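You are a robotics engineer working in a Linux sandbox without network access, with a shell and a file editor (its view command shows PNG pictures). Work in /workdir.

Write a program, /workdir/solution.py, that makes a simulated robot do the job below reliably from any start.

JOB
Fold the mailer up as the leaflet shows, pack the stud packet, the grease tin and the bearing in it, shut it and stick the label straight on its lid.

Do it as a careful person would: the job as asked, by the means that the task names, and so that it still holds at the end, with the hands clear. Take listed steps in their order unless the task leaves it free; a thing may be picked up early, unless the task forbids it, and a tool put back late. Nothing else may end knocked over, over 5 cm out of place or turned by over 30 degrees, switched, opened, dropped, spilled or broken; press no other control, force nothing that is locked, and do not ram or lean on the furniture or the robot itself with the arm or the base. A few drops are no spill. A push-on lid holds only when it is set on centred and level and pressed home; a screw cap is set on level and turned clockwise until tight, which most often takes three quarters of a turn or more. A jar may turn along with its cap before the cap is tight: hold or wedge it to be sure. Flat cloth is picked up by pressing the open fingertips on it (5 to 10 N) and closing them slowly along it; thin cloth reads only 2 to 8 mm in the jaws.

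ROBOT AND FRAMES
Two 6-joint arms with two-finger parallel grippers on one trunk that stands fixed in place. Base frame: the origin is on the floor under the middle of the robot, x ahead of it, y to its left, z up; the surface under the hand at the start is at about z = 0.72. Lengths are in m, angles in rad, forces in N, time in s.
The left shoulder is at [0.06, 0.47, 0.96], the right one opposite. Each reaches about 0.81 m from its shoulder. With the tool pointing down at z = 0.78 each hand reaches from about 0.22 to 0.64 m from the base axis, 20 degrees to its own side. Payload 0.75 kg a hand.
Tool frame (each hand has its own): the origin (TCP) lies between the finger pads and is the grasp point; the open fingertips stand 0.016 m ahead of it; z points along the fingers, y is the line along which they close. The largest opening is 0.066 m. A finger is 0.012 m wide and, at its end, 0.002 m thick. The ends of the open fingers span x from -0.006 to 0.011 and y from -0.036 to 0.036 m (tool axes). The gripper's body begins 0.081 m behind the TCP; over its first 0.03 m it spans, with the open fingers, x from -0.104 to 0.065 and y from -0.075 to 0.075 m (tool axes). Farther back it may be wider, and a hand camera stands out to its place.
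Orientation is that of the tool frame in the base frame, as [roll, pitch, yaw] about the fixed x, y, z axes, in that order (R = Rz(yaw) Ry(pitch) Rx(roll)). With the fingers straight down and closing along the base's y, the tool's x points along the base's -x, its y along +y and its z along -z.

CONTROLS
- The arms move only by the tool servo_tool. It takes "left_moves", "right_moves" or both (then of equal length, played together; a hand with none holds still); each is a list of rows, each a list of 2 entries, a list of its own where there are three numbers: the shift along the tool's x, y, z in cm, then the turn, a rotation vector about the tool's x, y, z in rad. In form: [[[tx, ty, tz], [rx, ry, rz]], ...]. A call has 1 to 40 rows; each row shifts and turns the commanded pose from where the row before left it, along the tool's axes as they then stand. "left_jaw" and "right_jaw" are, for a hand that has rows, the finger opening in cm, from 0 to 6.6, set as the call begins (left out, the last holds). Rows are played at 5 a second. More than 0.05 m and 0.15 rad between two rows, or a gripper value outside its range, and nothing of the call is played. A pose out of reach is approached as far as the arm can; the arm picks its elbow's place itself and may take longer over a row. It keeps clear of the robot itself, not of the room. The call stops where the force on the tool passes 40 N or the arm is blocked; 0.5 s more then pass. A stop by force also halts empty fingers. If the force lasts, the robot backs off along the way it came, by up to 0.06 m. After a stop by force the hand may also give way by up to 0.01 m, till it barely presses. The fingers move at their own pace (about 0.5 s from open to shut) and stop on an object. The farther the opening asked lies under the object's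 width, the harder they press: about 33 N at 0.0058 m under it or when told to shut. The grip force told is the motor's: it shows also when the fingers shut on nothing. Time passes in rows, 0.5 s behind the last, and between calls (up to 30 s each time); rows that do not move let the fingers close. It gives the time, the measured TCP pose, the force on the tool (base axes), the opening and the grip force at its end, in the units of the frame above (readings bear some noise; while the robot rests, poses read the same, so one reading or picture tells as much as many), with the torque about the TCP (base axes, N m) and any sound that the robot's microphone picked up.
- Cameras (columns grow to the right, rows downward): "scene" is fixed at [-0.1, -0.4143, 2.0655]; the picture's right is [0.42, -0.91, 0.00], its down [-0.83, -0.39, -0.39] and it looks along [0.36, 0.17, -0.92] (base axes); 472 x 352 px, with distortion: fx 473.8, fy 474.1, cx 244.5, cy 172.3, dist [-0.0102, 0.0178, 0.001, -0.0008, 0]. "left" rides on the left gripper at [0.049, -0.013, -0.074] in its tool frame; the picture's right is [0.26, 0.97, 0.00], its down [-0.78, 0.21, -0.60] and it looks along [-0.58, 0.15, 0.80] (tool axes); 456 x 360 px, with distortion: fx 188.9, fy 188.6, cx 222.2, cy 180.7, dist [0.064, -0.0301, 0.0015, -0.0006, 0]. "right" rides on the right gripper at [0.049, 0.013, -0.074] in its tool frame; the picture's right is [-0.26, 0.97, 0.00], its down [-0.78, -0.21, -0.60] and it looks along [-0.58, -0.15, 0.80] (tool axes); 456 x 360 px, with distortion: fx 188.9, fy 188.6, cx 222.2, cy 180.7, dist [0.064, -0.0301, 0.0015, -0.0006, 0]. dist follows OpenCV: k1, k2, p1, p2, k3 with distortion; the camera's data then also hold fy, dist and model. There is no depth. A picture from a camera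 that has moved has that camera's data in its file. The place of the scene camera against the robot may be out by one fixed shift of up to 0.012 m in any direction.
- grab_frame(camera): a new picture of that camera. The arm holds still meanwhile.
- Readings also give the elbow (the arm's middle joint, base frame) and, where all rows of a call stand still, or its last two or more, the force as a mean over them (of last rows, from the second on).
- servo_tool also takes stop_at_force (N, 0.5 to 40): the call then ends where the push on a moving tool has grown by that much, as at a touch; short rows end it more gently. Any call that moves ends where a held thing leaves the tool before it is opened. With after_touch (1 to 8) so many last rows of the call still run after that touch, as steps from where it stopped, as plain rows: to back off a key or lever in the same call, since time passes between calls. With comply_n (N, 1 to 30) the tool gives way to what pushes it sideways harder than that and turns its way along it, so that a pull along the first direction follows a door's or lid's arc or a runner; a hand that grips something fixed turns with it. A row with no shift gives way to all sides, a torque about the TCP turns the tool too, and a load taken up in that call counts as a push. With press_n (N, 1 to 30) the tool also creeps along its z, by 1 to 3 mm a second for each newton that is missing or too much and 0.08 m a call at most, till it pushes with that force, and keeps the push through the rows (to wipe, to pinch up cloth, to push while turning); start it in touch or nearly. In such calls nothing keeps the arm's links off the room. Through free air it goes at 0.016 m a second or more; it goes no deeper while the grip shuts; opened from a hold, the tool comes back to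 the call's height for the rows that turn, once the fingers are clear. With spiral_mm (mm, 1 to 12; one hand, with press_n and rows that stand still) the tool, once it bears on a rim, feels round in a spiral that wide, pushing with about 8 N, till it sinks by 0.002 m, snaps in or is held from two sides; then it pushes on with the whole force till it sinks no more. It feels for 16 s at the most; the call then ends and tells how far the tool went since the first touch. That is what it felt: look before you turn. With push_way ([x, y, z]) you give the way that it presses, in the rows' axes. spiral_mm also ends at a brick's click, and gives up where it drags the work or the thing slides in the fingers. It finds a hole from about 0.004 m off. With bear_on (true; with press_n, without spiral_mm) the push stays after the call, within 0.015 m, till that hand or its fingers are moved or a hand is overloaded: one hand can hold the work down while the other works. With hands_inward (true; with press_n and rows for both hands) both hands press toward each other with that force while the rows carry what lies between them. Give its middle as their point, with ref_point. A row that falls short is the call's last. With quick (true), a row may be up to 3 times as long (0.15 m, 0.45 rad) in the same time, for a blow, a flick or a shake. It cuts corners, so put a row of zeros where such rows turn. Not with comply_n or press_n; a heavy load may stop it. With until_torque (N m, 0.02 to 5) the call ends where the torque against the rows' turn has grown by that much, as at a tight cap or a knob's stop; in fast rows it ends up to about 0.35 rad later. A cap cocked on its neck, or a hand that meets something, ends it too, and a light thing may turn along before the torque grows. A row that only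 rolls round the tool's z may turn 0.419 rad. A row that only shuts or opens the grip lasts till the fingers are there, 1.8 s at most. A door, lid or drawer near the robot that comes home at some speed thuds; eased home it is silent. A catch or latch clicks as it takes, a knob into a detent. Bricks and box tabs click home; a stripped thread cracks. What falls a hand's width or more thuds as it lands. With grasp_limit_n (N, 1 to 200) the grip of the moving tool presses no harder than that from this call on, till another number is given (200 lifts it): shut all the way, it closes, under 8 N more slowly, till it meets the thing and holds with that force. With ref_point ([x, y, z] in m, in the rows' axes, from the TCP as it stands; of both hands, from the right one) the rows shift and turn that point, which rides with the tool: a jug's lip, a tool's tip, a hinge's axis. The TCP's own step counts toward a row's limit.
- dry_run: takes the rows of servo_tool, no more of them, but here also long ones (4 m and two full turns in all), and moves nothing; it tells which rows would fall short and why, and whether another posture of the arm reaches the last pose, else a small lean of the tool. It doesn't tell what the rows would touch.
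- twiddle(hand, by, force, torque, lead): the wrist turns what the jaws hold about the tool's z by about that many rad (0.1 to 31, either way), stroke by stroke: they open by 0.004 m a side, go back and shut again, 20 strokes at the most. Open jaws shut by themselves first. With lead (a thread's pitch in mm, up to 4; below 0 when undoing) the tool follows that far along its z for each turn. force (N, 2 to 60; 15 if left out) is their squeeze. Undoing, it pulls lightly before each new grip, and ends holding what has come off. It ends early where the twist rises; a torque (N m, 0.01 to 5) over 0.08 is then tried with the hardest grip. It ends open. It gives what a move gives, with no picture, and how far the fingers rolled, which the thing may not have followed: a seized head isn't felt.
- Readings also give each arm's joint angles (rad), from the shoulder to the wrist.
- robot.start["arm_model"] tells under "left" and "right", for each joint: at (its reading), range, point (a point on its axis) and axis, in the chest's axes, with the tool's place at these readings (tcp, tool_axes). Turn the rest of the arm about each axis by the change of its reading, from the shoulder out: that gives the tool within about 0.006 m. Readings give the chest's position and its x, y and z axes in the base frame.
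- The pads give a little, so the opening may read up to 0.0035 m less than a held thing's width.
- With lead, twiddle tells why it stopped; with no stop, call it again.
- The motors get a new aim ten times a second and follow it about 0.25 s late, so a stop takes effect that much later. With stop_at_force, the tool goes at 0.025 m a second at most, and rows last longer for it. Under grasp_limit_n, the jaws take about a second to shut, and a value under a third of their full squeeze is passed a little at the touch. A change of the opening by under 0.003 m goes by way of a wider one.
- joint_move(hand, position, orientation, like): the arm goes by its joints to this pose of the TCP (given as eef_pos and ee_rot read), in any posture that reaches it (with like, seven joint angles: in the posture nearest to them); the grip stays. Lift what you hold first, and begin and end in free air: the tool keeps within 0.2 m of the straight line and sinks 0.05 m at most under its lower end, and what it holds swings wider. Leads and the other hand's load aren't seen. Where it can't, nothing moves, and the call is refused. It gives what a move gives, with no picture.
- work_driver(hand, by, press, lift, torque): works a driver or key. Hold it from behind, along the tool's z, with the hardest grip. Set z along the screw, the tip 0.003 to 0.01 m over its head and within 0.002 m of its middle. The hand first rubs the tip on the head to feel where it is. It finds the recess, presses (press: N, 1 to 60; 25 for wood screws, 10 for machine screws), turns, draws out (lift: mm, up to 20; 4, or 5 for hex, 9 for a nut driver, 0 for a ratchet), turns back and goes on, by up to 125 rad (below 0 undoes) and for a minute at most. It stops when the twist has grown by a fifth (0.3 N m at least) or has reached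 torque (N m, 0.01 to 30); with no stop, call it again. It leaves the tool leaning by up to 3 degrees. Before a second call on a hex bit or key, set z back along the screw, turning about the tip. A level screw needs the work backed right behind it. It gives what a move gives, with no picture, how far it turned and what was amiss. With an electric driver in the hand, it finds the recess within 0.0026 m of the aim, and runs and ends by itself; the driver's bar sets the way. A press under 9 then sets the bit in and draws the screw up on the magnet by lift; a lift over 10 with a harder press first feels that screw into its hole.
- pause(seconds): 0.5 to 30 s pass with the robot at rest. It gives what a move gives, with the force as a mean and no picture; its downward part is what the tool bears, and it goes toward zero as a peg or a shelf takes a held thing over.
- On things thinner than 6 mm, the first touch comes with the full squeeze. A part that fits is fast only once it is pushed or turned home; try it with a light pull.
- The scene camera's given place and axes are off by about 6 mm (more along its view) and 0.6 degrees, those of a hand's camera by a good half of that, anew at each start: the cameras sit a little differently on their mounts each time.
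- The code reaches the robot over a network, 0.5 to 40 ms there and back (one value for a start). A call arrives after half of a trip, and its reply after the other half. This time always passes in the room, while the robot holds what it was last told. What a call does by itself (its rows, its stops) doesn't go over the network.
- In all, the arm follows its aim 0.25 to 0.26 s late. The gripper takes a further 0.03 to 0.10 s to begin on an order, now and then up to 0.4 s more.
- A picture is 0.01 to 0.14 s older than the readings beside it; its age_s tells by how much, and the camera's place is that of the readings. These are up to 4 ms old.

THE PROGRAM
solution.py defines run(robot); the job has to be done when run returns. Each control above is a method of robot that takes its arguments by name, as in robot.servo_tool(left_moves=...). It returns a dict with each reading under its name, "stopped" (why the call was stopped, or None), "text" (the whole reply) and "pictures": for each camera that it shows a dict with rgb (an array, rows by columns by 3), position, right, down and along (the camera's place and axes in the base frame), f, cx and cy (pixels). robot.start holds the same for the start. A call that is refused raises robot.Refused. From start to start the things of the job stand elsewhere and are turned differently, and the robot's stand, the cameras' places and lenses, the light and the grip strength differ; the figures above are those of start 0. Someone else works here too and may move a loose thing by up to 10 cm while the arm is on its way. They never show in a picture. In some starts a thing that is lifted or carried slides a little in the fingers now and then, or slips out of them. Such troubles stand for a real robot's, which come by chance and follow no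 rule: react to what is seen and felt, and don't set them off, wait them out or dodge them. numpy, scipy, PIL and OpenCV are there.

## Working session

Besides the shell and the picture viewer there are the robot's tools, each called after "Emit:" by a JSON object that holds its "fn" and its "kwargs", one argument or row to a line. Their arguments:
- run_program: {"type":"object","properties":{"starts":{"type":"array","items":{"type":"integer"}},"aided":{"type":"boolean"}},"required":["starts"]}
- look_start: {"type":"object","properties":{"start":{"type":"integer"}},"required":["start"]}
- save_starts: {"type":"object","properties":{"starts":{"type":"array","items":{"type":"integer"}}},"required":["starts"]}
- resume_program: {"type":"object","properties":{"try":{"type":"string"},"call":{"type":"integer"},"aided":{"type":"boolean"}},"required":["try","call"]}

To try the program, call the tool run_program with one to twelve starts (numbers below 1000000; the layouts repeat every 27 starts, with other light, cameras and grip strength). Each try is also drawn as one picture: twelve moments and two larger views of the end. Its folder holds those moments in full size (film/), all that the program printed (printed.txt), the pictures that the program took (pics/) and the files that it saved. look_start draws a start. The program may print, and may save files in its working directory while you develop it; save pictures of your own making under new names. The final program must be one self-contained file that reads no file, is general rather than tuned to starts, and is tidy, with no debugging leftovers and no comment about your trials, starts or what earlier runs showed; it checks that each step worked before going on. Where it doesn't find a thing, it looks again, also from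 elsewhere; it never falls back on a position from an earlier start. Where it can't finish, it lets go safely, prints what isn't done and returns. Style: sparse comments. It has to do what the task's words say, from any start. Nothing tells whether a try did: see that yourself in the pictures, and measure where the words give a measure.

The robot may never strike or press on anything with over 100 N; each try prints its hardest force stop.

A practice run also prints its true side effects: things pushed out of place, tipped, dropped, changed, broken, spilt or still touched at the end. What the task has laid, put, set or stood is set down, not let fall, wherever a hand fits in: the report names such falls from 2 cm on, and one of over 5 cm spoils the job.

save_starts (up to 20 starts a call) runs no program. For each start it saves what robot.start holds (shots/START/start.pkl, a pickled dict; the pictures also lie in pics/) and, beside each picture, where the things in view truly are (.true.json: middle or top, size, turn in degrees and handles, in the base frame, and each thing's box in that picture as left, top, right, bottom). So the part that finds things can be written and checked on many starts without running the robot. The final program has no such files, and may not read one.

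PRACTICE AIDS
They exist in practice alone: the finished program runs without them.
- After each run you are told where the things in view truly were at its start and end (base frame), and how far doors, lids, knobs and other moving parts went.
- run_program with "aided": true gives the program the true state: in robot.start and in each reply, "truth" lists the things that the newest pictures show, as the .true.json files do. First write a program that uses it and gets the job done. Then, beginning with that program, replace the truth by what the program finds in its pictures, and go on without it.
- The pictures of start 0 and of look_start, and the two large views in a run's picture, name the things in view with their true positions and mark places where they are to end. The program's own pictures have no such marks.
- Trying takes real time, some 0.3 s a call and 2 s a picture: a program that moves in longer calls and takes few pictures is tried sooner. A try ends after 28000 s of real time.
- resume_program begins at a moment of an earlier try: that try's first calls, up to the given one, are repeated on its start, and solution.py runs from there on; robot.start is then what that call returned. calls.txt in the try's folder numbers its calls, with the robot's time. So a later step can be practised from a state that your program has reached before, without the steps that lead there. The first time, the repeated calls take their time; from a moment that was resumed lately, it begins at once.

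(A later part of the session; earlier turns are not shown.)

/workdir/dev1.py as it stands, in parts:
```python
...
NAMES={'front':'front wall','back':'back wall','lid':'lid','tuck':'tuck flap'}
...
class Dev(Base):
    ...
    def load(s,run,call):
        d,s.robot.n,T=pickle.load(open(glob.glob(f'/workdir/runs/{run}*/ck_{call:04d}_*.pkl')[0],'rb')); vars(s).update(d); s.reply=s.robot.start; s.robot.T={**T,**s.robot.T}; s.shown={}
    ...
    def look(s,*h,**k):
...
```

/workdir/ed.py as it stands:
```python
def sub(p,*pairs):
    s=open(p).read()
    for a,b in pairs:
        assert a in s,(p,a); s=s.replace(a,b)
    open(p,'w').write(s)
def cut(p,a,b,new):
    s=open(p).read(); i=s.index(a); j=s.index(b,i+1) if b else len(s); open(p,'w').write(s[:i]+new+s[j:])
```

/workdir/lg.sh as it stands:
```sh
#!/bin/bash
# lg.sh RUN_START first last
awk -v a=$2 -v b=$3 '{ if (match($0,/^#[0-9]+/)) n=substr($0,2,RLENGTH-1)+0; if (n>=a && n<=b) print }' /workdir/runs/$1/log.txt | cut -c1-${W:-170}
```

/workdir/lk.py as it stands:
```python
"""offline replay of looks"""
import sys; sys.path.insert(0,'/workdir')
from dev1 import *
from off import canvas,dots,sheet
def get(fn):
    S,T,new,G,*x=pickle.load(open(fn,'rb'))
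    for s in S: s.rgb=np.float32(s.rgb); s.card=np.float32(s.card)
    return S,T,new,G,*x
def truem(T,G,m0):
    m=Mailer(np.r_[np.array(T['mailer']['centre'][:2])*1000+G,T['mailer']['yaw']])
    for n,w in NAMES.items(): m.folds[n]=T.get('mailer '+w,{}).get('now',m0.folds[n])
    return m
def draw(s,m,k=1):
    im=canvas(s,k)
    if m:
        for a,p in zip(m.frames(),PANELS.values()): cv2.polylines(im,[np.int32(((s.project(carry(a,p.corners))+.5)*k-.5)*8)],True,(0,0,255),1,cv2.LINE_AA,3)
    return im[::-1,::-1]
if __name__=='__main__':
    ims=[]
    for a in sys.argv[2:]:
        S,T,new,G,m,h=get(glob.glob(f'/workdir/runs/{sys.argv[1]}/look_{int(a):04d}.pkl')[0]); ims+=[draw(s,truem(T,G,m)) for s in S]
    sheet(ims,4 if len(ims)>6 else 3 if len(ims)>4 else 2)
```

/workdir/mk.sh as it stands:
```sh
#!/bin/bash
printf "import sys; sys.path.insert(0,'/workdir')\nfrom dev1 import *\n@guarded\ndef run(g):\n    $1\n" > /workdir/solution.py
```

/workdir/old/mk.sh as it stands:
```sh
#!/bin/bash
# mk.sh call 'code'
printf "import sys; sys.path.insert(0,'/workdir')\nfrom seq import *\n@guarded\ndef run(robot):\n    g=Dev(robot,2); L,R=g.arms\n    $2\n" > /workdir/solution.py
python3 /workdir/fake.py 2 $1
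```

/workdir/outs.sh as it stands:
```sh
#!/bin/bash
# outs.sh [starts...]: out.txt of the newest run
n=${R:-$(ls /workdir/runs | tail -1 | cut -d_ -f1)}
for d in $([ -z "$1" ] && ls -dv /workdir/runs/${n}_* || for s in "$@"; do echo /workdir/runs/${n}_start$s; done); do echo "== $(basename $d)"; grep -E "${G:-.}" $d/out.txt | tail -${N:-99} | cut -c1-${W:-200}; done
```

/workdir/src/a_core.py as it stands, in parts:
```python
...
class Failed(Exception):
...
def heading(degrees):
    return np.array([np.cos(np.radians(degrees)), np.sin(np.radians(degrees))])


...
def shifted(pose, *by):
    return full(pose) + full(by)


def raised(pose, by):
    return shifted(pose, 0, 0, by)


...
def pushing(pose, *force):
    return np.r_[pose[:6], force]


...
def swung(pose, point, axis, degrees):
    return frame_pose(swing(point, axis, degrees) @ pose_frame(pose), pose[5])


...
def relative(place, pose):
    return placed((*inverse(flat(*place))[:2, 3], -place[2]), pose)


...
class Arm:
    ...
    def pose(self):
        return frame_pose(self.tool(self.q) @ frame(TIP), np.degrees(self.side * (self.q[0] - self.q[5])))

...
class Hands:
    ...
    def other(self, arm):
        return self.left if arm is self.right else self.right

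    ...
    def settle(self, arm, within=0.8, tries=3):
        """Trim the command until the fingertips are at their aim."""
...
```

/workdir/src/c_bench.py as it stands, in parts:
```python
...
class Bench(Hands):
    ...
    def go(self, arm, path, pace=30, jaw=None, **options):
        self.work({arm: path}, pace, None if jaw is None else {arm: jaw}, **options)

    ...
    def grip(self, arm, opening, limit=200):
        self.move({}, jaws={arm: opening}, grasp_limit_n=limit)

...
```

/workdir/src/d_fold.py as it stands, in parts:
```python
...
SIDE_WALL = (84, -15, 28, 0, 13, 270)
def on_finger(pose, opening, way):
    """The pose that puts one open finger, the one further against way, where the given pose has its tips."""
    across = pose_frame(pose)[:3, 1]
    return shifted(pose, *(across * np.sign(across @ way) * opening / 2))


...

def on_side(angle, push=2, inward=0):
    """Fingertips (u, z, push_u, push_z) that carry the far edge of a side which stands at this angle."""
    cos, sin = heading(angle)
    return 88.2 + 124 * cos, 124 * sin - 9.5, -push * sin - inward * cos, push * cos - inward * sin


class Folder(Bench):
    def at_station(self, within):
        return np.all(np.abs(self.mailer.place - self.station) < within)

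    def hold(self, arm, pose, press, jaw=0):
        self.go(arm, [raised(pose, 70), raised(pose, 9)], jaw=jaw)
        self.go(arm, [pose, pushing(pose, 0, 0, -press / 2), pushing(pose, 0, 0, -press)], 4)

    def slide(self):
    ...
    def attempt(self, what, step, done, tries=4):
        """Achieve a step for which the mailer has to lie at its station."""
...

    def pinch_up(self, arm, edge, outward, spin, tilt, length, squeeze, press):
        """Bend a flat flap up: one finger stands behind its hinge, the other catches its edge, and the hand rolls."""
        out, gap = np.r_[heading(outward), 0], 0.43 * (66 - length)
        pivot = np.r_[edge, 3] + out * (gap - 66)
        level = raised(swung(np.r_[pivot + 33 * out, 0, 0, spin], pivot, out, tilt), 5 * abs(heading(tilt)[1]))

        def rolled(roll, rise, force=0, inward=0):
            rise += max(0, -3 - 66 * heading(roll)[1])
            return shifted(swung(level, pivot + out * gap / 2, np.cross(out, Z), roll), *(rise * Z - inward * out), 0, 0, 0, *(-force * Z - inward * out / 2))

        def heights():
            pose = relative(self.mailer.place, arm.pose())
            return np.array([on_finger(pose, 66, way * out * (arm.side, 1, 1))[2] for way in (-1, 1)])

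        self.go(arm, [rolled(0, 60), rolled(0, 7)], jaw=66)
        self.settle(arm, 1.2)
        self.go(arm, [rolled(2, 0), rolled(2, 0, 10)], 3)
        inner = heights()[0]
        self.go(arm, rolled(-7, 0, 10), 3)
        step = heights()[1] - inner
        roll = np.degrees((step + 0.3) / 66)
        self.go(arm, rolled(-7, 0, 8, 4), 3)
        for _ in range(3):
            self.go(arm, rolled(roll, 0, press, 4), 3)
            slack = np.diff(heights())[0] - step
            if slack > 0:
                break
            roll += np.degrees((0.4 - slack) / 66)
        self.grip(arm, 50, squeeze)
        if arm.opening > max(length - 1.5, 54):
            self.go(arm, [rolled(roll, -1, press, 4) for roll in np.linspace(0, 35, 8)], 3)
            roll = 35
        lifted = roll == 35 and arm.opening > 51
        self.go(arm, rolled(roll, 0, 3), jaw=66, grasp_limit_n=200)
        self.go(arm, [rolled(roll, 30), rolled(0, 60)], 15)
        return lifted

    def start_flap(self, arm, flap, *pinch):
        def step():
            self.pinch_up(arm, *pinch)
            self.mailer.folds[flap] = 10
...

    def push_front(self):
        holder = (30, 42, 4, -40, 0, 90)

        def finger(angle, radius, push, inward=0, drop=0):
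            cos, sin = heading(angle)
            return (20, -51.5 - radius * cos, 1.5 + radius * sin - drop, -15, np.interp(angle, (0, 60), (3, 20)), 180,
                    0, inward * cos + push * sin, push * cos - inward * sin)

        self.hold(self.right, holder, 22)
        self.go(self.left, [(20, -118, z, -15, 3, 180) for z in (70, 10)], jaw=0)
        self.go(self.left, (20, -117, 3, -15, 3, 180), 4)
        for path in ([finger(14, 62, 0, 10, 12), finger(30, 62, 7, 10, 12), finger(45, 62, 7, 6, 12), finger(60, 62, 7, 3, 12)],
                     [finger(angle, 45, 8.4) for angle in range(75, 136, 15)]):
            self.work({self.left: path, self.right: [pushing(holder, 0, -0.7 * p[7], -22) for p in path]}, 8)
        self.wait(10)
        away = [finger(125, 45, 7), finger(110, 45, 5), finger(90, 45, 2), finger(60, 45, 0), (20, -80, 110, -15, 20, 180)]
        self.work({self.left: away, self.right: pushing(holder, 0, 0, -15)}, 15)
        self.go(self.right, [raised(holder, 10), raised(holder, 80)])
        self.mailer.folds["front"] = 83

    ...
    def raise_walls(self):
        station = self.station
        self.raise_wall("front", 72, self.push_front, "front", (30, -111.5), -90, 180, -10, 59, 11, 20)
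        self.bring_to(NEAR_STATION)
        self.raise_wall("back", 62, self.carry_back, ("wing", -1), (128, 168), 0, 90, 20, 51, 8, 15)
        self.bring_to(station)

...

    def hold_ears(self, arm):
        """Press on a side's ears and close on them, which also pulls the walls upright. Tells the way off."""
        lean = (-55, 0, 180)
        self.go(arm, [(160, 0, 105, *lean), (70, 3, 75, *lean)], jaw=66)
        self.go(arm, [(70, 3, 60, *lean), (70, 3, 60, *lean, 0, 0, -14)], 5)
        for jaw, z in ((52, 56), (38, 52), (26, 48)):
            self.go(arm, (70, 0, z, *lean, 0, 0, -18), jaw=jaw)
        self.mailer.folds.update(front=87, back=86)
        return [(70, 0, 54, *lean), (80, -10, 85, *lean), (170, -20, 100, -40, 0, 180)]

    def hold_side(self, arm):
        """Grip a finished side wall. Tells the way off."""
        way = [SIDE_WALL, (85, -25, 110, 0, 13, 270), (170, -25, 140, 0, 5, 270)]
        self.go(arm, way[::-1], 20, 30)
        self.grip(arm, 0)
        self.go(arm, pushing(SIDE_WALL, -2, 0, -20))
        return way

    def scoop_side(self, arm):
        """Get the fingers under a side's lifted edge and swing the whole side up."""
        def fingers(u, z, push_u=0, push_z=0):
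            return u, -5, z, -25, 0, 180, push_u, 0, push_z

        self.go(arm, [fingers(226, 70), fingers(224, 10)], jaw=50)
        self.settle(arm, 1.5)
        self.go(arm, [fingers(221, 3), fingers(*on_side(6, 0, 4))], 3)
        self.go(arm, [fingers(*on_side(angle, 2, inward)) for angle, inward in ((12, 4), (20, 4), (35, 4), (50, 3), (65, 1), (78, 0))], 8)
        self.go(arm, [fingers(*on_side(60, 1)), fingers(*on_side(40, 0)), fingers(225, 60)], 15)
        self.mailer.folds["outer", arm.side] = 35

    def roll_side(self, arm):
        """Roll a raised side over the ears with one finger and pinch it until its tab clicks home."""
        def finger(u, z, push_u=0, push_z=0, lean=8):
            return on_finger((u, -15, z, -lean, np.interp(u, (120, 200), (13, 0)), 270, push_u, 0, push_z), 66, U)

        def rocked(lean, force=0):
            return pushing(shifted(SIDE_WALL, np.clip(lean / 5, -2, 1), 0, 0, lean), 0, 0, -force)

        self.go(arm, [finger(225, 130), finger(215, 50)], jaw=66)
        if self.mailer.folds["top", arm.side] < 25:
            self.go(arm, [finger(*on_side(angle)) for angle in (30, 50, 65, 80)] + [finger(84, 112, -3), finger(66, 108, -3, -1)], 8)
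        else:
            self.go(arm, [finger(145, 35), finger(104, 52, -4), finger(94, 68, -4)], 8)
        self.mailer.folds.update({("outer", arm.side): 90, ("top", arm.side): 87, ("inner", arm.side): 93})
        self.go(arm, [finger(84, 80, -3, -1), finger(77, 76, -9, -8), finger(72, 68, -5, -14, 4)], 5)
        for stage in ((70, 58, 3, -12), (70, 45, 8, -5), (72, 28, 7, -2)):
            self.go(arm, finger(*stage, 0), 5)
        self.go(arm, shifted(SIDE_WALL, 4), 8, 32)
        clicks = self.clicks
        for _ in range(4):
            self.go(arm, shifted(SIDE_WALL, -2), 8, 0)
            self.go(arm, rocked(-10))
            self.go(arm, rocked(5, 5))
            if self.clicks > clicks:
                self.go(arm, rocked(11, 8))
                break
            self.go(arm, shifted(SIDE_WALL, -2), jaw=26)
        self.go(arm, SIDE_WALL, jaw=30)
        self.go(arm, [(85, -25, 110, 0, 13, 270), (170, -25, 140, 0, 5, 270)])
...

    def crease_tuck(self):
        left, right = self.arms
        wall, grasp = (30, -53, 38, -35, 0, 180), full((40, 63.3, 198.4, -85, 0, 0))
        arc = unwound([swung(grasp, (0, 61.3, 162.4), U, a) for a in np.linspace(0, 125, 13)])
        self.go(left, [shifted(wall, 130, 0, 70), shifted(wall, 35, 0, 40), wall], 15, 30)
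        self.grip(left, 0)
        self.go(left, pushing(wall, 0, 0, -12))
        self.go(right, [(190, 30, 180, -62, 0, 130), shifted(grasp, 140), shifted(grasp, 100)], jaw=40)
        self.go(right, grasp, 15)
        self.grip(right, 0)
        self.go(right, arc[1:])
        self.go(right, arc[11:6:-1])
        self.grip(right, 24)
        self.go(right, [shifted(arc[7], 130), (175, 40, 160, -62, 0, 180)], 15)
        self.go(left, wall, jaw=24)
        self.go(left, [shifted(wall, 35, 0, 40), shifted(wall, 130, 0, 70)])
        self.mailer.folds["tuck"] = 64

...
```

Emit:
{"fn": "resume_program", "kwargs": {
  "try": "063_start7",
  "call": 243,
  "aided": true
}}

```text
start 7: the program ran to its end; ended at 653 s after 111 calls; force stops 0; side effects: none; picture: runs/065_start7/film.png
truly, at the start (base frame, m): mailer middle [0.261, -0.042, 0.721], turned -78.0 degrees; stud packet middle [0.451, 0.242, 0.728], turned 135.0 degrees; mailer inside top [0.265, -0.041, 0.723], turned -78.0 degrees; grease tin middle [0.336, 0.195, 0.728], turned -89.0 degrees; bearing middle [0.57, 0.168, 0.728], turned -55.0 degrees; label middle [0.351, -0.337, 0.795], turned -102.0 degrees; mailer right outer wall middle [0.286, -0.158, 0.721], turned to -0.0 degrees (shut 90.0, open 0.0); mailer right back ear middle [0.362, -0.13, 0.721], turned to 0.0 degrees (shut 90.0, open 0.0); mailer right wall top middle [0.293, -0.192, 0.721], turned to -0.0 degrees (shut 90.0, open 0.0); mailer right inner wall middle [0.3, -0.224, 0.721], turned to -0.0 degrees (shut 90.0, open 0.0); mailer left lid wing middle [0.399, 0.089, 0.721], turned to 0.0 degrees (shut 90.0, open 0.0); mailer left back ear middle [0.317, 0.08, 0.721], turned to 0.0 degrees (shut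 90.0, open 0.0); mailer back wall middle [0.341, -0.025, 0.721], turned to -0.0 degrees (shut 90.0, open 0.0); mailer left inner wall middle [0.222, 0.14, 0.721], turned to -0.0 degrees (shut 90.0, open 0.0); mailer right front ear middle [0.205, -0.164, 0.721], turned to -0.0 degrees (shut 90.0, open 0.0); mailer right lid wing middle [0.441, -0.105, 0.721], turned to 0.0 degrees (shut 90.0, open 0.0)
truly, at the end (base frame, m): mailer middle [0.358, 0.06, 0.722], turned -91.0 degrees; stud packet middle [0.587, 0.31, 0.728], turned 38.0 degrees; mailer inside top [0.362, 0.059, 0.723], turned -91.0 degrees; grease tin middle [0.586, 0.246, 0.728], turned -87.0 degrees; label middle [0.351, -0.337, 0.795], turned -102.0 degrees; mailer left lid wing middle [0.455, 0.157, 0.823], turned to -2.5 degrees (shut 90.0, open 0.0); mailer right lid wing middle [0.45, -0.042, 0.824], turned to 1.3 degrees (shut 90.0, open 0.0); mailer right inner wall middle [0.353, -0.126, 0.728], turned to 13.6 degrees (shut 90.0, open 0.0); mailer left inner wall middle [0.362, 0.244, 0.729], turned to 14.6 degrees (shut 90.0, open 0.0); mailer right wall top middle [0.354, -0.093, 0.722], turned to -1.2 degrees (shut 90.0, open 0.0); mailer right back ear middle [0.398, -0.029, 0.757], turned to 82.9 degrees (shut 90.0, open 0.0); mailer right front ear middle [0.319, -0.025, 0.755], turned to 88.9 degrees (shut 90.0, open 0.0); mailer left back ear middle [0.401, 0.144, 0.757], turned to 90.0 degrees (shut 90.0, open 0.0); mailer left wall top middle [0.361, 0.212, 0.722], turned to -1.2 degrees (shut 90.0, open 0.0); mailer right outer wall middle [0.355, -0.059, 0.722], turned to -0.0 degrees (shut 90.0, open 0.0); mailer left front ear middle [0.323, 0.145, 0.755], turned to 89.7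 degrees (shut 90.0, open 0.0)
truly, parts that move: mailer right outer wall turns from 90 (shut) to 0 (open) degrees: -0 at the start, -3.6 to 0.4 on the way, -0 at the end; mailer right back ear turns from 90 (shut) to 0 (open) degrees: 0 at the start, -3.3 to 150.1 on the way, 82.9 at the end; mailer right wall top turns from 90 (shut) to 0 (open) degrees: -0 at the start, -4.8 to 6.7 on the way, -1.2 at the end; mailer right inner wall turns from 90 (shut) to 0 (open) degrees: -0 at the start, -0 to 44.5 on the way, 13.6 at the end; mailer left lid wing turns from 90 (shut) to 0 (open) degrees: 0 at the start, -17.1 to 40.1 on the way, -2.5 at the end; mailer left back ear turns from 90 (shut) to 0 (open) degrees: 0 at the start, -3.3 to 161.6 on the way, 90 at the end; mailer back wall turns from 90 (shut) to 0 (open) degrees: -0 at the start, -0.1 to 88 on the way, 64.2 at the end; mailer left inner wall turns from 90 (shut) to 0 (open) degrees: -0 at the start, -0 to 47.9 on the way, 14.6 at the end
```

```bash
cd /workdir && cat > pn.sh <<'E'
#!/bin/bash
grep -B1 -A1 -E "^#[0-9]+ [LR]\(-?18[01] -22 [0-9]\).* o[456]" /workdir/runs/$1/log.txt | grep -v "^--" | awk '{printf "%s | ", $0} NR%3==0 {print ""}' | sed -E 's/F\([^)]*\) //g; s/[LR]\(-?1[78][0-9] -22 [0-9]+\) //g; s/#[0-9]+ //g; s/[lr][fb]e=[0-9]+ //g' | cut -c1-150
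E
chmod +x pn.sh; ./pn.sh 065_start7; W=110 ./outs.sh
```

```text
e(-6 -3 -2) M(-1 -2 0)  | e(-3 -3 -2) o60 M(0 -3 0)  | e(0 -1 -2) o52 M(2 -4 -1) liw=10  | 
e(5 0 -2) M(1 -1 0)  | e(3 1 -1) o65 M(0 -1 0)  | e(1 1 -1) o62 M(0 -1 0)  | 
e(2 1 0) o59 M(-1 -1 0) fw=71 riw=32 rwt=7  | e(-5 -3 -2) M(-1 -2 0)  | e(-2 -3 -2) o61 M(-1 -2 0)  | 
e(-4 -2 -1) o55 M(0 -2 0) liw=42 lwt=4  | e(5 0 -2) M(-3 -1 0)  | e(4 1 -1) o65 M(-3 -1 0)  | 
e(-1 1 -1) o57 M(-4 -1 0)  | e(-2 0 -1) M(-5 -2 0)  | e(-5 -3 -2) M(0 -1 -1)  | 
e(-2 -3 -2) o58 M(0 -1 -1)  | e(-4 -3 -2) o54 M(0 -1 -1) fw=74 liw=48 lwt=2  | e(6 -1 -2) M(0 -2 0)  | 
e(3 1 -1) o65 M(-1 -2 0)  | e(0 1 -1) o59 M(-2 -2 0)  | e(1 2 -1) o56 M(-2 -3 1) fw=76 riw=44 rwt=1  | 
== 065_start7
left 9 15 True 243
look#262 t504 (0.93) (375 68 -91) e(0 0 0) liw 8/0
right 9 15 True 262
look#281 t535 (0.86) (372 67 -90) e(1 0 0) riw 9/0 liw 8/0
left 12 15 True 281
look#300 t565 (0.91) (368 60 -91) e(1 -4 0) riw 9/0 lfe 90/94 liw 12/0
right 12 15 False 300
look#317 t592 (0.87) (366 63 -91) e(1 0 1) riw 9/0 liw 12/0
left 12 18 True 317
look#335 t622 (0.86) (363 61 -92) e(1 0 0) riw 9/0 liw 14/0
right 12 18 True 335
look#354 t653 (0.92) (357 62 -91) e(0 -1 0) riw 14/0 liw 15/0
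```

```bash
cd /workdir && W=110 ./lg.sh 065_start7 248 276 | grep -v "^ck\|(190 0\|-22 10)" | sed -E 's/[lr][fb]e=[0-9]+ //g'
```

```text
#248 L(-185 -22 4) e(-2 -2 -1) F(-1 -1 9) M(-1 -1 0) 
#249 L(-185 -22 4) e(-4 -4 -2) F(1 1 5) M(-2 -2 0) 
#250 L(-181 -22 4) e(-8 -4 -3) F(-8 -4 10) M(-2 -2 0) 
#251 L(-181 -22 2) e(-6 -3 -2) F(-8 -4 18) M(-1 -2 0) 
#252 L(-181 -22 2) e(-3 -3 -2) F(-6 -3 17) o60 M(0 -3 0) 
#253 L(-175 -22 20) e(0 -1 -2) F(-5 -1 10) o52 M(2 -4 -1) liw=10 
#254 L(-179 -22 21) e(1 -1 1) F(4 4 -2) M(4 -6 -1) 
#255 L(-185 -22 63) e(1 1 4) F(2 3 -2) M(4 -6 -1) 
left 9 15 True 243
#256 L(-200 -5 10) e(1 2 3) F(-1 -1 2) M(4 -6 -1) 
#257 L(-200 -5 1) e(-1 1 0) F(-1 -1 6) M(4 -6 -1) liw=4 lwt=-4 
#258 L(-200 -5 80) e(-2 2 3) F(0 0 -3) M(3 -6 -1) liw=8 lwt=-1 
look#262 t504 (0.93) (375 68 -91) e(0 0 0) liw 8/0
#267 R(185 -22 4) e(0 0 -2) F(5 -3 14) o65 M(0 0 0) 
#268 R(185 -22 4) e(1 -1 -2) F(-4 2 6) o65 M(1 -1 0) 
#269 R(181 -22 4) e(5 0 -2) F(9 -3 13) M(1 -1 0) 
#270 R(181 -22 2) e(3 1 -1) F(7 -4 17) o65 M(0 -1 0) 
#271 R(181 -22 2) e(1 1 -1) F(6 -2 17) o62 M(0 -1 0) 
#272 R(175 -22 20) e(2 1 0) F(9 -2 17) o59 M(-1 -1 0) fw=71 riw=32 rwt=7 
#273 R(179 -22 21) e(-2 1 0) F(-8 3 1) M(-3 -2 1) riw=10 rwt=0 
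#274 R(185 -22 63) e(0 0 -1) F(-5 3 -2) M(-2 -3 1) 
right 9 15 True 262
#275 R(200 -5 10) e(0 1 0) F(2 -2 2) M(-2 -3 1) 
#276 R(200 -5 1) e(-1 3 1) F(3 -2 14) M(-2 -3 1) riw=4 rwt=-4 
```

```bash
cd /workdir && python3 - <<'P'
from ed import *
p='src/d_fold.py'
sub(p,("""        self.go(arm, rolled(-7, 0, 10), 3)
        step = heights()[1] - inner
        roll = np.degrees((step + 0.3) / 66)
        self.go(arm, rolled(-7, 0, 8, 4), 3)
""","""        self.go(arm, [rolled(-7, 0, 10), rolled(-7, -1, 10, 2)], 3)
        step = heights()[1] - inner
        roll = np.degrees((step + 0.3) / 66)
"""),("press, 4)","press, 2)"),("""        lifted = roll == 35 and arm.opening > 51
""",""),("""        return lifted
""",""),("max(length - 1.5, 54)","max(length - 1, 54)"),
("""def on_side(angle, push=2, inward=0):""","""def on_side(angle, push=2, inward=0, depth=9.5):"""),("124 * sin - 9.5","124 * sin - depth"))
cut(p,'    def hold_ears','    def hold_side','''    def hold_ears(self, arm):
        """Press on a side's ears and draw them together until the walls stand upright. Tells the way off."""
        lean, fingers, folds = (-55, 0, 180), np.array([-30.0, 36]), self.mailer.folds
        self.go(arm, [(160, 0, 105, *lean), (70, 3, 75, *lean)], jaw=66)
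        self.go(arm, [(70, 3, 60, *lean), (70, 3, 60, *lean, 0, 0, -14)], 5)
        for _ in range(6):
            missing = np.clip(88.5 - np.array([folds["front"], folds["back"]]), -4, 9)
            if np.abs(missing).max() < 2:
                break
            fingers += 0.9 * missing * (1, -1)
            jaw = np.clip(fingers[1] - fingers[0], 10, 66)
            self.go(arm, (70, fingers.mean(), np.interp(jaw, (26, 52), (48, 56)), *lean, 0, 0, -18), jaw=jaw)
            folds.update(front=folds["front"] + missing[0], back=folds["back"] + missing[1])
            self.look(arms=[self.other(arm)])
        return [(70, 0, 54, *lean), (80, -10, 85, *lean), (170, -20, 100, -40, 0, 180)]

''')
cut(p,'    def scoop_side','    def crease_tuck','''    def scoop_side(self, arm):
        """Hook a side's edge with the outer finger, which slides against it on the table, and swing the whole side up."""
        def finger(*stage):
            return side_finger(-U, -22, 14, *stage)

        self.go(arm, [finger(222, 70), finger(222, 8)], jaw=66)
        self.settle(arm, 1.5)
        self.go(arm, [finger(221, 0), finger(221, -1, 0, -8), finger(214, -1, -8, -8)], 3)
        self.go(arm, [finger(214, z, -8, push) for z, push in ((-1, -6), (-1, -4), (0, -2), (0, 0), (1, 1), (3, 2), (6, 2))], 3)
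        self.go(arm, [finger(*on_side(angle, 2, inward, 0)) for angle, inward in ((6, 6), (12, 4), (20, 4))], 8)
        self.go(arm, [finger(*on_side(angle, 2, inward, 0)) for angle, inward in ((35, 4), (50, 3), (62, 2), (72, 1))], 8)
        self.go(arm, [finger(*on_side(60, 1)), finger(*on_side(40, 0)), finger(215, 60), finger(225, 130)], 15)
        self.mailer.folds.update({("outer", arm.side): 30, ("inner", arm.side): 10})

    def roll_side(self, arm):
        """Roll a raised side over the ears with the inner finger and close the fingers round it."""
        def finger(*stage, lean=8):
            return side_finger(U, -15, lean, *stage)

        self.go(arm, [finger(225, 130), finger(215, 50)], jaw=66)
        if self.mailer.folds["outer", arm.side] < 42:
            self.go(arm, [finger(*on_side(angle)) for angle in (30, 50, 65, 80)] + [finger(84, 112, -3), finger(66, 108, -3, -1)], 8)
        else:
            self.go(arm, [finger(145, 35), finger(104, 52, -4), finger(94, 68, -4)], 8)
        self.go(arm, [finger(84, 80, -3, -1), finger(77, 76, -9, -8), finger(72, 68, -5, -14, lean=4)], 5)
        for stage in ((70, 58, 3, -12), (70, 45, 8, -5), (72, 28, 7, -2)):
            self.go(arm, finger(*stage, lean=0), 5)
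            if arm.pose()[2] > stage[1] + 13:
                return self.go(arm, [finger(80, 80), finger(110, 90), finger(190, 130)], 10)
        for jaw in (56, 46, 36, 26):
            self.go(arm, shifted(SIDE_WALL, jaw / 2 - 16), jaw=jaw)

    def click_side(self, arm):
        """Pinch a rolled side and rock it until its tab clicks home."""
        def rocked(lean, force=0):
            return pushing(shifted(SIDE_WALL, np.clip(lean / 5, -2, 1), 0, 0, lean), -force, 0, -force)

        clicks = self.clicks
        for _ in range(3):
            self.go(arm, shifted(SIDE_WALL, -4), 8, 0)
            self.go(arm, rocked(-10))
            self.go(arm, rocked(5, 5))
            self.go(arm, rocked(11, 8))
            if self.clicks > clicks:
                break
            self.go(arm, shifted(SIDE_WALL, -2), jaw=26)
        self.go(arm, SIDE_WALL, jaw=30)
        self.go(arm, [(85, -25, 110, 0, 13, 270), (170, -25, 140, 0, 5, 270)])

    def press_side(self, arm):
        lean = (-55, 0, 180)
        self.go(arm, [(160, 0, 105, *lean), (72, 0, 78, *lean)], jaw=20)
        for force in (10, 18, 26):
            self.go(arm, [(72, 0, 62, *lean, 0, 0, -force)], 5)
        self.go(arm, [(72, 0, 62, *lean), (80, 0, 85, *lean), (170, -20, 100, -40, 0, 180)], 15)

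''')
sub(p,("""class Folder(Bench):""","""def side_finger(way, v, lean, u, z, push_u=0, push_z=0):
    return on_finger((u, v, z, -lean, np.interp(u, (120, 200), (13, 0)), 270, push_u, 0, push_z), 66, way)


class Folder(Bench):"""))
P
cat > exp1.py <<'E'
from dev1 import *
def side(g,arm,hold):
    holder=g.other(arm); outer=('outer',arm.side)
    way=hold(holder); g.look(arms=[arm])
    for _ in range(3):
        g.scoop_side(arm); g.look(outer,arms=[arm])
        if g.mailer.folds[outer]>20: break
    else: raise Failed('scoop')
    g.roll_side(arm); g.click_side(arm); g.press_side(arm)
    g.mailer.folds.update({outer:90,('top',arm.side):87,('inner',arm.side):93})
    g.go(holder,way[0],jaw=30); g.go(holder,way[1:]); g.look()
def sides(g):
    side(g,g.right,g.hold_ears); side(g,g.left,g.hold_side)
E
./mk.sh "import exp1; g.load('063_start7',243); exp1.sides(g)"
```

```text
(no output)
```

Emit:
{"fn": "resume_program", "kwargs": {
  "try": "063_start7",
  "call": 243,
  "aided": true
}}

```text
start 7: the program ran to its end; ended at 560 s after 52 calls; force stops 0; side effects: kit box left front ear is still touched; kit box left dust is still touched; kit box left back ear is still touched; picture: runs/066_start7/film.png
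truly, at the start (base frame, m): mailer middle [0.261, -0.042, 0.721], turned -78.0 degrees; stud packet middle [0.451, 0.242, 0.728], turned 135.0 degrees; mailer inside top [0.265, -0.041, 0.723], turned -78.0 degrees; grease tin middle [0.336, 0.195, 0.728], turned -89.0 degrees; bearing middle [0.57, 0.168, 0.728], turned -55.0 degrees; label middle [0.351, -0.337, 0.795], turned -102.0 degrees; mailer right outer wall middle [0.286, -0.158, 0.721], turned to -0.0 degrees (shut 90.0, open 0.0); mailer right back ear middle [0.362, -0.13, 0.721], turned to 0.0 degrees (shut 90.0, open 0.0); mailer right wall top middle [0.293, -0.192, 0.721], turned to -0.0 degrees (shut 90.0, open 0.0); mailer right inner wall middle [0.3, -0.224, 0.721], turned to -0.0 degrees (shut 90.0, open 0.0); mailer left lid wing middle [0.399, 0.089, 0.721], turned to 0.0 degrees (shut 90.0, open 0.0); mailer left back ear middle [0.317, 0.08, 0.721], turned to 0.0 degrees (shut 90.0, open 0.0); mailer back wall middle [0.341, -0.025, 0.721], turned to -0.0 degrees (shut 90.0, open 0.0); mailer left inner wall middle [0.222, 0.14, 0.721], turned to -0.0 degrees (shut 90.0, open 0.0); mailer right front ear middle [0.205, -0.164, 0.721], turned to -0.0 degrees (shut 90.0, open 0.0); mailer right lid wing middle [0.441, -0.105, 0.721], turned to 0.0 degrees (shut 90.0, open 0.0)
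truly, at the end (base frame, m): mailer middle [0.383, 0.071, 0.721], turned -91.0 degrees; stud packet middle [0.587, 0.31, 0.728], turned 38.0 degrees; mailer inside top [0.387, 0.071, 0.723], turned -91.0 degrees; grease tin middle [0.586, 0.246, 0.728], turned -87.0 degrees; label middle [0.351, -0.337, 0.795], turned -102.0 degrees; mailer left back ear middle [0.414, 0.154, 0.751], turned to 93.9 degrees (shut 90.0, open 0.0); mailer left front ear middle [0.353, 0.155, 0.752], turned to 95.0 degrees (shut 90.0, open 0.0); mailer left outer wall middle [0.385, 0.19, 0.722], turned to 0.1 degrees (shut 90.0, open 0.0); mailer left lid wing middle [0.44, 0.17, 0.832], turned to -1.6 degrees (shut 90.0, open 0.0); mailer left wall top middle [0.386, 0.224, 0.722], turned to 0.0 degrees (shut 90.0, open 0.0); mailer back wall middle [0.435, 0.07, 0.752], turned to 88.5 degrees (shut 90.0, open 0.0); mailer front wall middle [0.329, 0.073, 0.752], turned to 86.1 degrees (shut 90.0, open 0.0); mailer lid middle [0.438, 0.07, 0.832], turned to -0.5 degrees (shut 90.0, open 0.0); mailer right lid wing middle [0.435, -0.029, 0.832], turned to 1.2 degrees (shut 90.0, open 0.0); mailer left inner wall middle [0.386, 0.257, 0.722], turned to -0.0 degrees (shut 90.0, open 0.0); mailer tuck flap middle [0.44, 0.07, 0.909], turned to 0.1 degrees (shut 90.0, open 0.0)
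truly, parts that move: mailer right outer wall turns from 90 (shut) to 0 (open) degrees: -0 at the start, -0 to 2.2 on the way, 0.1 at the end; mailer right back ear turns from 90 (shut) to 0 (open) degrees: 0 at the start, 0 to 83.2 on the way, 83.2 at the end; mailer right wall top turns from 90 (shut) to 0 (open) degrees: -0 at the start, -0.3 to 0.8 on the way, -0.1 at the end; mailer right inner wall turns from 90 (shut) to 0 (open) degrees: -0 at the start, -0.1 to 0.5 on the way, -0.1 at the end; mailer left lid wing turns from 90 (shut) to 0 (open) degrees: 0 at the start, -2.7 to 0 on the way, -1.6 at the end; mailer left back ear turns from 90 (shut) to 0 (open) degrees: 0 at the start, 0 to 93.9 on the way, 93.9 at the end; mailer back wall turns from 90 (shut) to 0 (open) degrees: -0 at the start, -0 to 88.5 on the way, 88.5 at the end; mailer left inner wall turns from 90 (shut) to 0 (open) degrees: -0 at the start, -0 to -0 on the way, -0 at the end
```

```bash
cd /workdir && cat > ll.sh <<'E'
#!/bin/bash
# compact log of the newest (or given) run
d=${D:-$(ls -t /workdir/runs | head -1)}
W=${W:-130} /workdir/lg.sh $d ${1:-0} ${2:-9999} | grep -v "^ck\|190 0 150" | sed -E "s/${X:-@@@}//g"
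E
chmod +x ll.sh; ./ll.sh
```

```text
#244 L(-70 3 75) e(0 0 1) F(-2 -3 2) M(-1 -1 0) bw=64 fw=68 lbe=90 lfe=90 llw=-3 gr(586 246 8 -87) st(587 310 8 38) 
#245 L(-70 3 60) e(0 -2 0) F(-2 -2 14) M(-1 -1 0) 
#246 L(-70 3 55) e(1 -3 2) F(-3 -3 20) o49 M(-1 -1 0) bw=74 fw=73 
look#249 t481 (0.94) (381 72 -90) e(0 1 0) bw 74 rbe 87? lfe 91/97
#250 L(-70 3 50) e(3 -3 4) F(-2 -5 23) o32 M(1 0 0) bw=83 fw=81 
look#253 t484 (0.92) (381 72 -90) e(0 1 0) fw 81 bw 83
#254 L(-70 4 48) e(2 -4 3) F(-2 -5 22) o24 M(1 0 0) bw=88 fw=86 
look#257 t486 (0.92) (381 72 -90) e(0 1 0) fw 86 bw 88
look#260 t488 (0.93) (382 72 -90) e(1 1 0)
#261 R(190 -22 16) e(-2 1 1) F(0 0 2) M(1 -1 0) be(589 377 8 -54) 
#262 R(190 -22 16) e(-2 0 0) F(0 1 2) M(1 -1 0) 
#263 R(190 -22 16) e(1 -1 -2) F(-4 3 -3) M(1 -1 0) 
#264 R(190 -22 16) e(1 0 -1) F(0 1 -3) M(1 -1 0) 
#265 R(182 -22 7) e(4 1 0) F(12 -5 11) M(1 -1 0) 
#266 R(182 -22 14) e(-1 -1 -1) F(4 3 -3) M(0 -1 0) lbe=92 lfe=92 rfe=89 row=2 
#267 R(173 -22 50) e(-6 -5 2) F(0 0 -3) M(0 -1 0) row=0 
#268 R(94 -23 126) e(-3 -3 2) F(3 -3 0) M(0 -1 0) 
#269 R(193 -22 138) e(-1 2 0) F(-1 -1 -3) M(0 -1 0) 
look#272 t512 (0.93) (382 72 -90) e(1 0 0) row -1? riw 7?
#273 R(190 -22 16) e(-1 1 1) F(0 0 3) M(0 -1 0) 
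#274 R(190 -22 16) e(-2 1 0) F(-1 1 1) M(0 -1 0) 
#275 R(190 -22 16) e(1 -2 -1) F(-2 2 -3) M(0 -1 0) 
#276 R(190 -22 16) e(0 0 -1) F(-3 2 -3) M(0 -1 0) 
#277 R(182 -22 7) e(2 1 0) F(9 -2 12) M(0 -1 0) 
#278 R(182 -22 14) e(-2 0 -1) F(3 3 -4) M(0 -1 -1) lfe=94 row=2 
#279 R(173 -22 50) e(-9 -4 2) F(0 0 -3) M(0 -1 -1) row=0 
#280 R(94 -23 126) e(-3 -3 1) F(4 -2 1) M(0 -1 -1) 
#281 R(193 -22 138) e(-1 -1 0) F(0 0 -3) M(0 -1 -1) 
look#284 t536 (0.91) (382 73 -91) e(1 1 0) row -1?
#285 R(190 -22 16) e(-1 -1 2) F(0 0 3) M(1 -1 0) 
#286 R(190 -22 16) e(-1 -2 -1) F(3 -3 2) M(1 -1 0) 
#287 R(190 -22 16) e(-1 1 0) F(-1 1 -3) M(1 -1 0) 
#288 R(182 -22 7) e(6 2 0) F(15 -5 17) M(1 -1 0) 
#289 R(182 -22 14) e(-2 1 -1) F(4 2 -3) M(0 0 0) lbe=94 row=2 
#290 R(173 -22 50) e(-7 -3 2) F(-1 0 -2) M(0 0 0) row=0 
#291 R(94 -23 126) e(-3 -3 1) F(4 -2 0) M(0 0 0) 
#292 R(193 -22 138) e(0 0 -1) F(0 0 -2) M(0 0 0) 
look#295 t560 (0.90) (383 74 -91) e(0 1 0) row -1?
EXC Failed('scoop') [('run', 5), ('sides', 13), ('side', 8)]
```

```bash
cd /workdir && cat > /tmp/q.py <<'P'
import re,glob,sys
for d in sorted(glob.glob('/workdir/runs/%s_*'%sys.argv[1])):
    L=[l for l in open(d+'/log.txt') if l[0]=='#']; o=[]
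    for i,l in enumerate(L[:-1]):
        m=re.match(r'#\d+ ([LR])\((\S+) (\S+) (\S+)\) e\((\S+) (\S+) (\S+)\) F\((\S+) (\S+) (\S+)\) o([56]\d)',l)
        if m and abs(int(m[4]))<8 and int(m[11])<65 and (int(m[3])<-70 or int(m[3])>150 or abs(int(m[2]))>175) and abs(int(m[2]))<200 and abs(int(m[3]))<180 and int(m[10])>8:
            k='F' if int(m[3])<-70 else 'W' if int(m[3])>150 else m[1]
            n=re.search(r' o(\d+)',L[i+1]); fz=[re.search(r'F\(\S+ \S+ (\S+)\)',x)[1] for x in L[i-3:i]]
            o.append(f"{k}{m[11]}>{n[1] if n else '-'}[{','.join(fz)}]")
    print(d[-7:],*o[:11])
P
python3 /tmp/q.py 063
```

```text
_start1 F59>58[9,4,20] W60>55[12,4,17] R58>49[10,4,18] R59>49[11,4,19] R59>55[10,5,16] L60>56[11,4,20]
start14 F63>58[13,8,24] W59>54[14,6,19] R59>56[9,4,16] L62>59[10,5,17]
start18 F62>58[12,7,20] W56>52[11,6,17] R57>-[10,4,17] R56>-[10,4,16] R56>-[11,4,18] R56>-[10,4,20] R58>56[13,4,18] L61>55[11,4,17]
start20 F62>58[14,5,23] W58>52[13,7,20] R58>49[10,6,18] R58>49[9,3,18] L60>49[14,4,18]
start21 F62>58[13,7,22] W56>51[13,7,20] R60>51[10,4,16] L60>56[13,7,20]
start24 F59>58[10,4,20] W57>51[8,18,19] R57>-[14,4,16] R56>-[11,4,18] R56>-[10,4,19] R56>-[9,3,18] R56>-[9,5,18] R54>-[9,3,14] R57>-[10,3,15] R56>-[12,3,17] R58>-[10,4,15]
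start25 F63>58[10,6,21] W59>51[14,7,19] R60>56[12,6,18] L60>56[11,5,17]
_start3
_start7 F60>58[10,3,19] W59>52[13,6,18] R59>56[11,6,17] L57>-[9,1,17] L56>-[7,0,16] L56>-[10,1,19] L59>50[11,3,17]
_start8 F63>58[16,7,20] W57>50[7,19,18] W59>52[7,17,18] R59>55[9,4,16] L61>50[8,4,18]
```

```bash
cd /workdir
python3 - <<'P'
from ed import *
p='src/d_fold.py'
sub(p,("""def on_side(angle, push=2, inward=0, depth=9.5):""","""def on_side(angle, push=2, inward=0):"""),("124 * sin - depth","124 * sin - 9.5"),
("""def side_finger(way, v, lean, u, z, push_u=0, push_z=0):
    return on_finger((u, v, z, -lean, np.interp(u, (120, 200), (13, 0)), 270, push_u, 0, push_z), 66, way)


""",""),
("""        def finger(*stage, lean=8):
            return side_finger(U, -15, lean, *stage)
""","""        def finger(u, z, push_u=0, push_z=0, lean=8):
            return on_finger((u, -15, z, -lean, np.interp(u, (120, 200), (13, 0)), 270, push_u, 0, push_z), 66, U)
"""))
cut(p,'    def scoop_side','    def roll_side','''    def scoop_side(self, arm):
        """Get the fingers under a side's lifted edge and swing the whole side up."""
        def fingers(u, z, push_u=0, push_z=0):
            return u, -5, z, -25, 0, 180, push_u, 0, push_z

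        self.go(arm, [fingers(226, 70), fingers(224, 10)], jaw=50)
        self.settle(arm, 1.5)
        self.go(arm, [fingers(221, 4), fingers(*on_side(6, 0, 4))], 3)
        self.go(arm, [fingers(*on_side(angle, 2, inward)) for angle, inward in ((12, 4), (20, 4), (35, 4), (50, 3), (65, 1), (78, 0))], 8)
        self.go(arm, [fingers(*on_side(60, 1)), fingers(*on_side(40, 0)), fingers(225, 60)], 15)
        self.mailer.folds.update({("outer", arm.side): 29, ("inner", arm.side): 15})

''')
cut(p,'    def pinch_up','    def push_front','''    def pinch_up(self, arm, edge, outward, spin, tilt, length, squeeze, press):
        """Bend a flat flap up: one finger stands behind its hinge, the other catches its edge, and the hand rolls.
        Tells how far behind the hinge the first finger stood."""
        out, gap = np.r_[heading(outward), 0], 0.43 * (66 - length)
        pivot = np.r_[edge, 3] + out * (gap - 66)
        level = raised(swung(np.r_[pivot + 33 * out, 0, 0, spin], pivot, out, tilt), 5 * abs(heading(tilt)[1]))

        def rolled(roll, rise, force=0, inward=0):
            rise += max(0, -3 - 66 * heading(roll)[1])
            pose = swung(level, pivot + out * gap / 2, np.cross(out, Z), roll)
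            return pushing(shifted(pose, *(rise * Z - inward * out)), *(-force * Z - inward * out / 2))

        def heights():
            pose = relative(self.mailer.place, arm.pose())
            return np.array([on_finger(pose, 66, way * out * (arm.side, 1, 1))[2] for way in (-1, 1)])

        self.go(arm, [rolled(0, 60), rolled(0, 7)], jaw=66)
        self.settle(arm, 1.2)
        self.go(arm, [rolled(2, 0), rolled(2, 0, 10)], 3)
        inner = heights()[0]
        self.go(arm, [rolled(-7, 0, 10), rolled(-7, -1, 10, 3)], 3)
        step = heights()[1] - inner
        roll = np.degrees((step + 0.3) / 66)
        for _ in range(3):
            self.go(arm, rolled(roll, 0, press, 3), 3)
            slack = np.diff(heights())[0] - step
            if slack > 0:
                break
            roll += np.degrees((0.4 - slack) / 66)
        self.grip(arm, length - 6, squeeze)
        margin = arm.opening - length
        if margin > -1.5:
            self.go(arm, [rolled(roll, -1, press, 3) for roll in np.linspace(0, 35, 8)], 3, length - 9)
            roll = 35
        self.go(arm, rolled(roll, 0, 3), jaw=66, grasp_limit_n=200)
        self.go(arm, [rolled(roll, 30), rolled(0, 60)], 15)
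        return margin

    def start_flap(self, arm, flap, edge, outward, *pinch):
        def step():
            nonlocal edge
            margin = self.pinch_up(arm, edge, outward, *pinch)
            edge = edge + heading(outward) * (2 if margin < -5 else min(margin - 1, 0) / 2)
            self.mailer.folds[flap] = 10 * (margin > -1.5)

        self.attempt("a flap doesn't lift off the table", step, lambda: self.look(flap) and self.mailer.folds[flap] > 7, 8)

''')
sub(p,("self.grip(arm, length - 6, squeeze)","self.grip(arm, 50, squeeze)"),(", 3, length - 9)",", 3)"),("(128, 168), 0, 90, 20, 51, 8, 15)","(129.7, 168), 0, 90, 20, 55, 8, 15)"),("2 if margin < -5","2 if margin < -4.5"))
P
cat > /tmp/q.py <<'P'
import sys; sys.path.insert(0,'/workdir')
from lk import *
for d in sorted(glob.glob('/workdir/runs/063_*')):
    o=[]
    for fn in sorted(glob.glob(d+'/look_*.pkl')):
        S,T,new,G,m,h=pickle.load(open(fn,'rb'))
        if len(h)==1 and h[0][0]=='inner':
            D=pickle.load(open(glob.glob(d+'/ck_'+fn[-8:-4]+'*')[0],'rb'))[0]
            o.append(f"{T['mailer '+NAMES[h[0]]]['now']:.0f}/{D['mailer'].folds[h[0]]:.0f}")
    print(d[-7:],*o)
P
python3 /tmp/q.py; python3 lk.py 063_start7 258 345
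```

```text
_start1 0/-1 1/-1 11/9 12/12
start14 12/11 9/10
start18 1/-1 1/-1 1/-0 1/2 11/9 12/13
start20 0/0 10/9 7/9
start21 10/8 12/12
start24 0/0 1/1 1/1 1/1 0/0 0/3 1/1 1/1 1/3 1/9 1/-5 10/3 8/-1 16/7 10/12
start25 11/10 12/14
_start3
_start7 12/11 0/1 1/1 1/1 8/8
_start8 12/11 10/11
```

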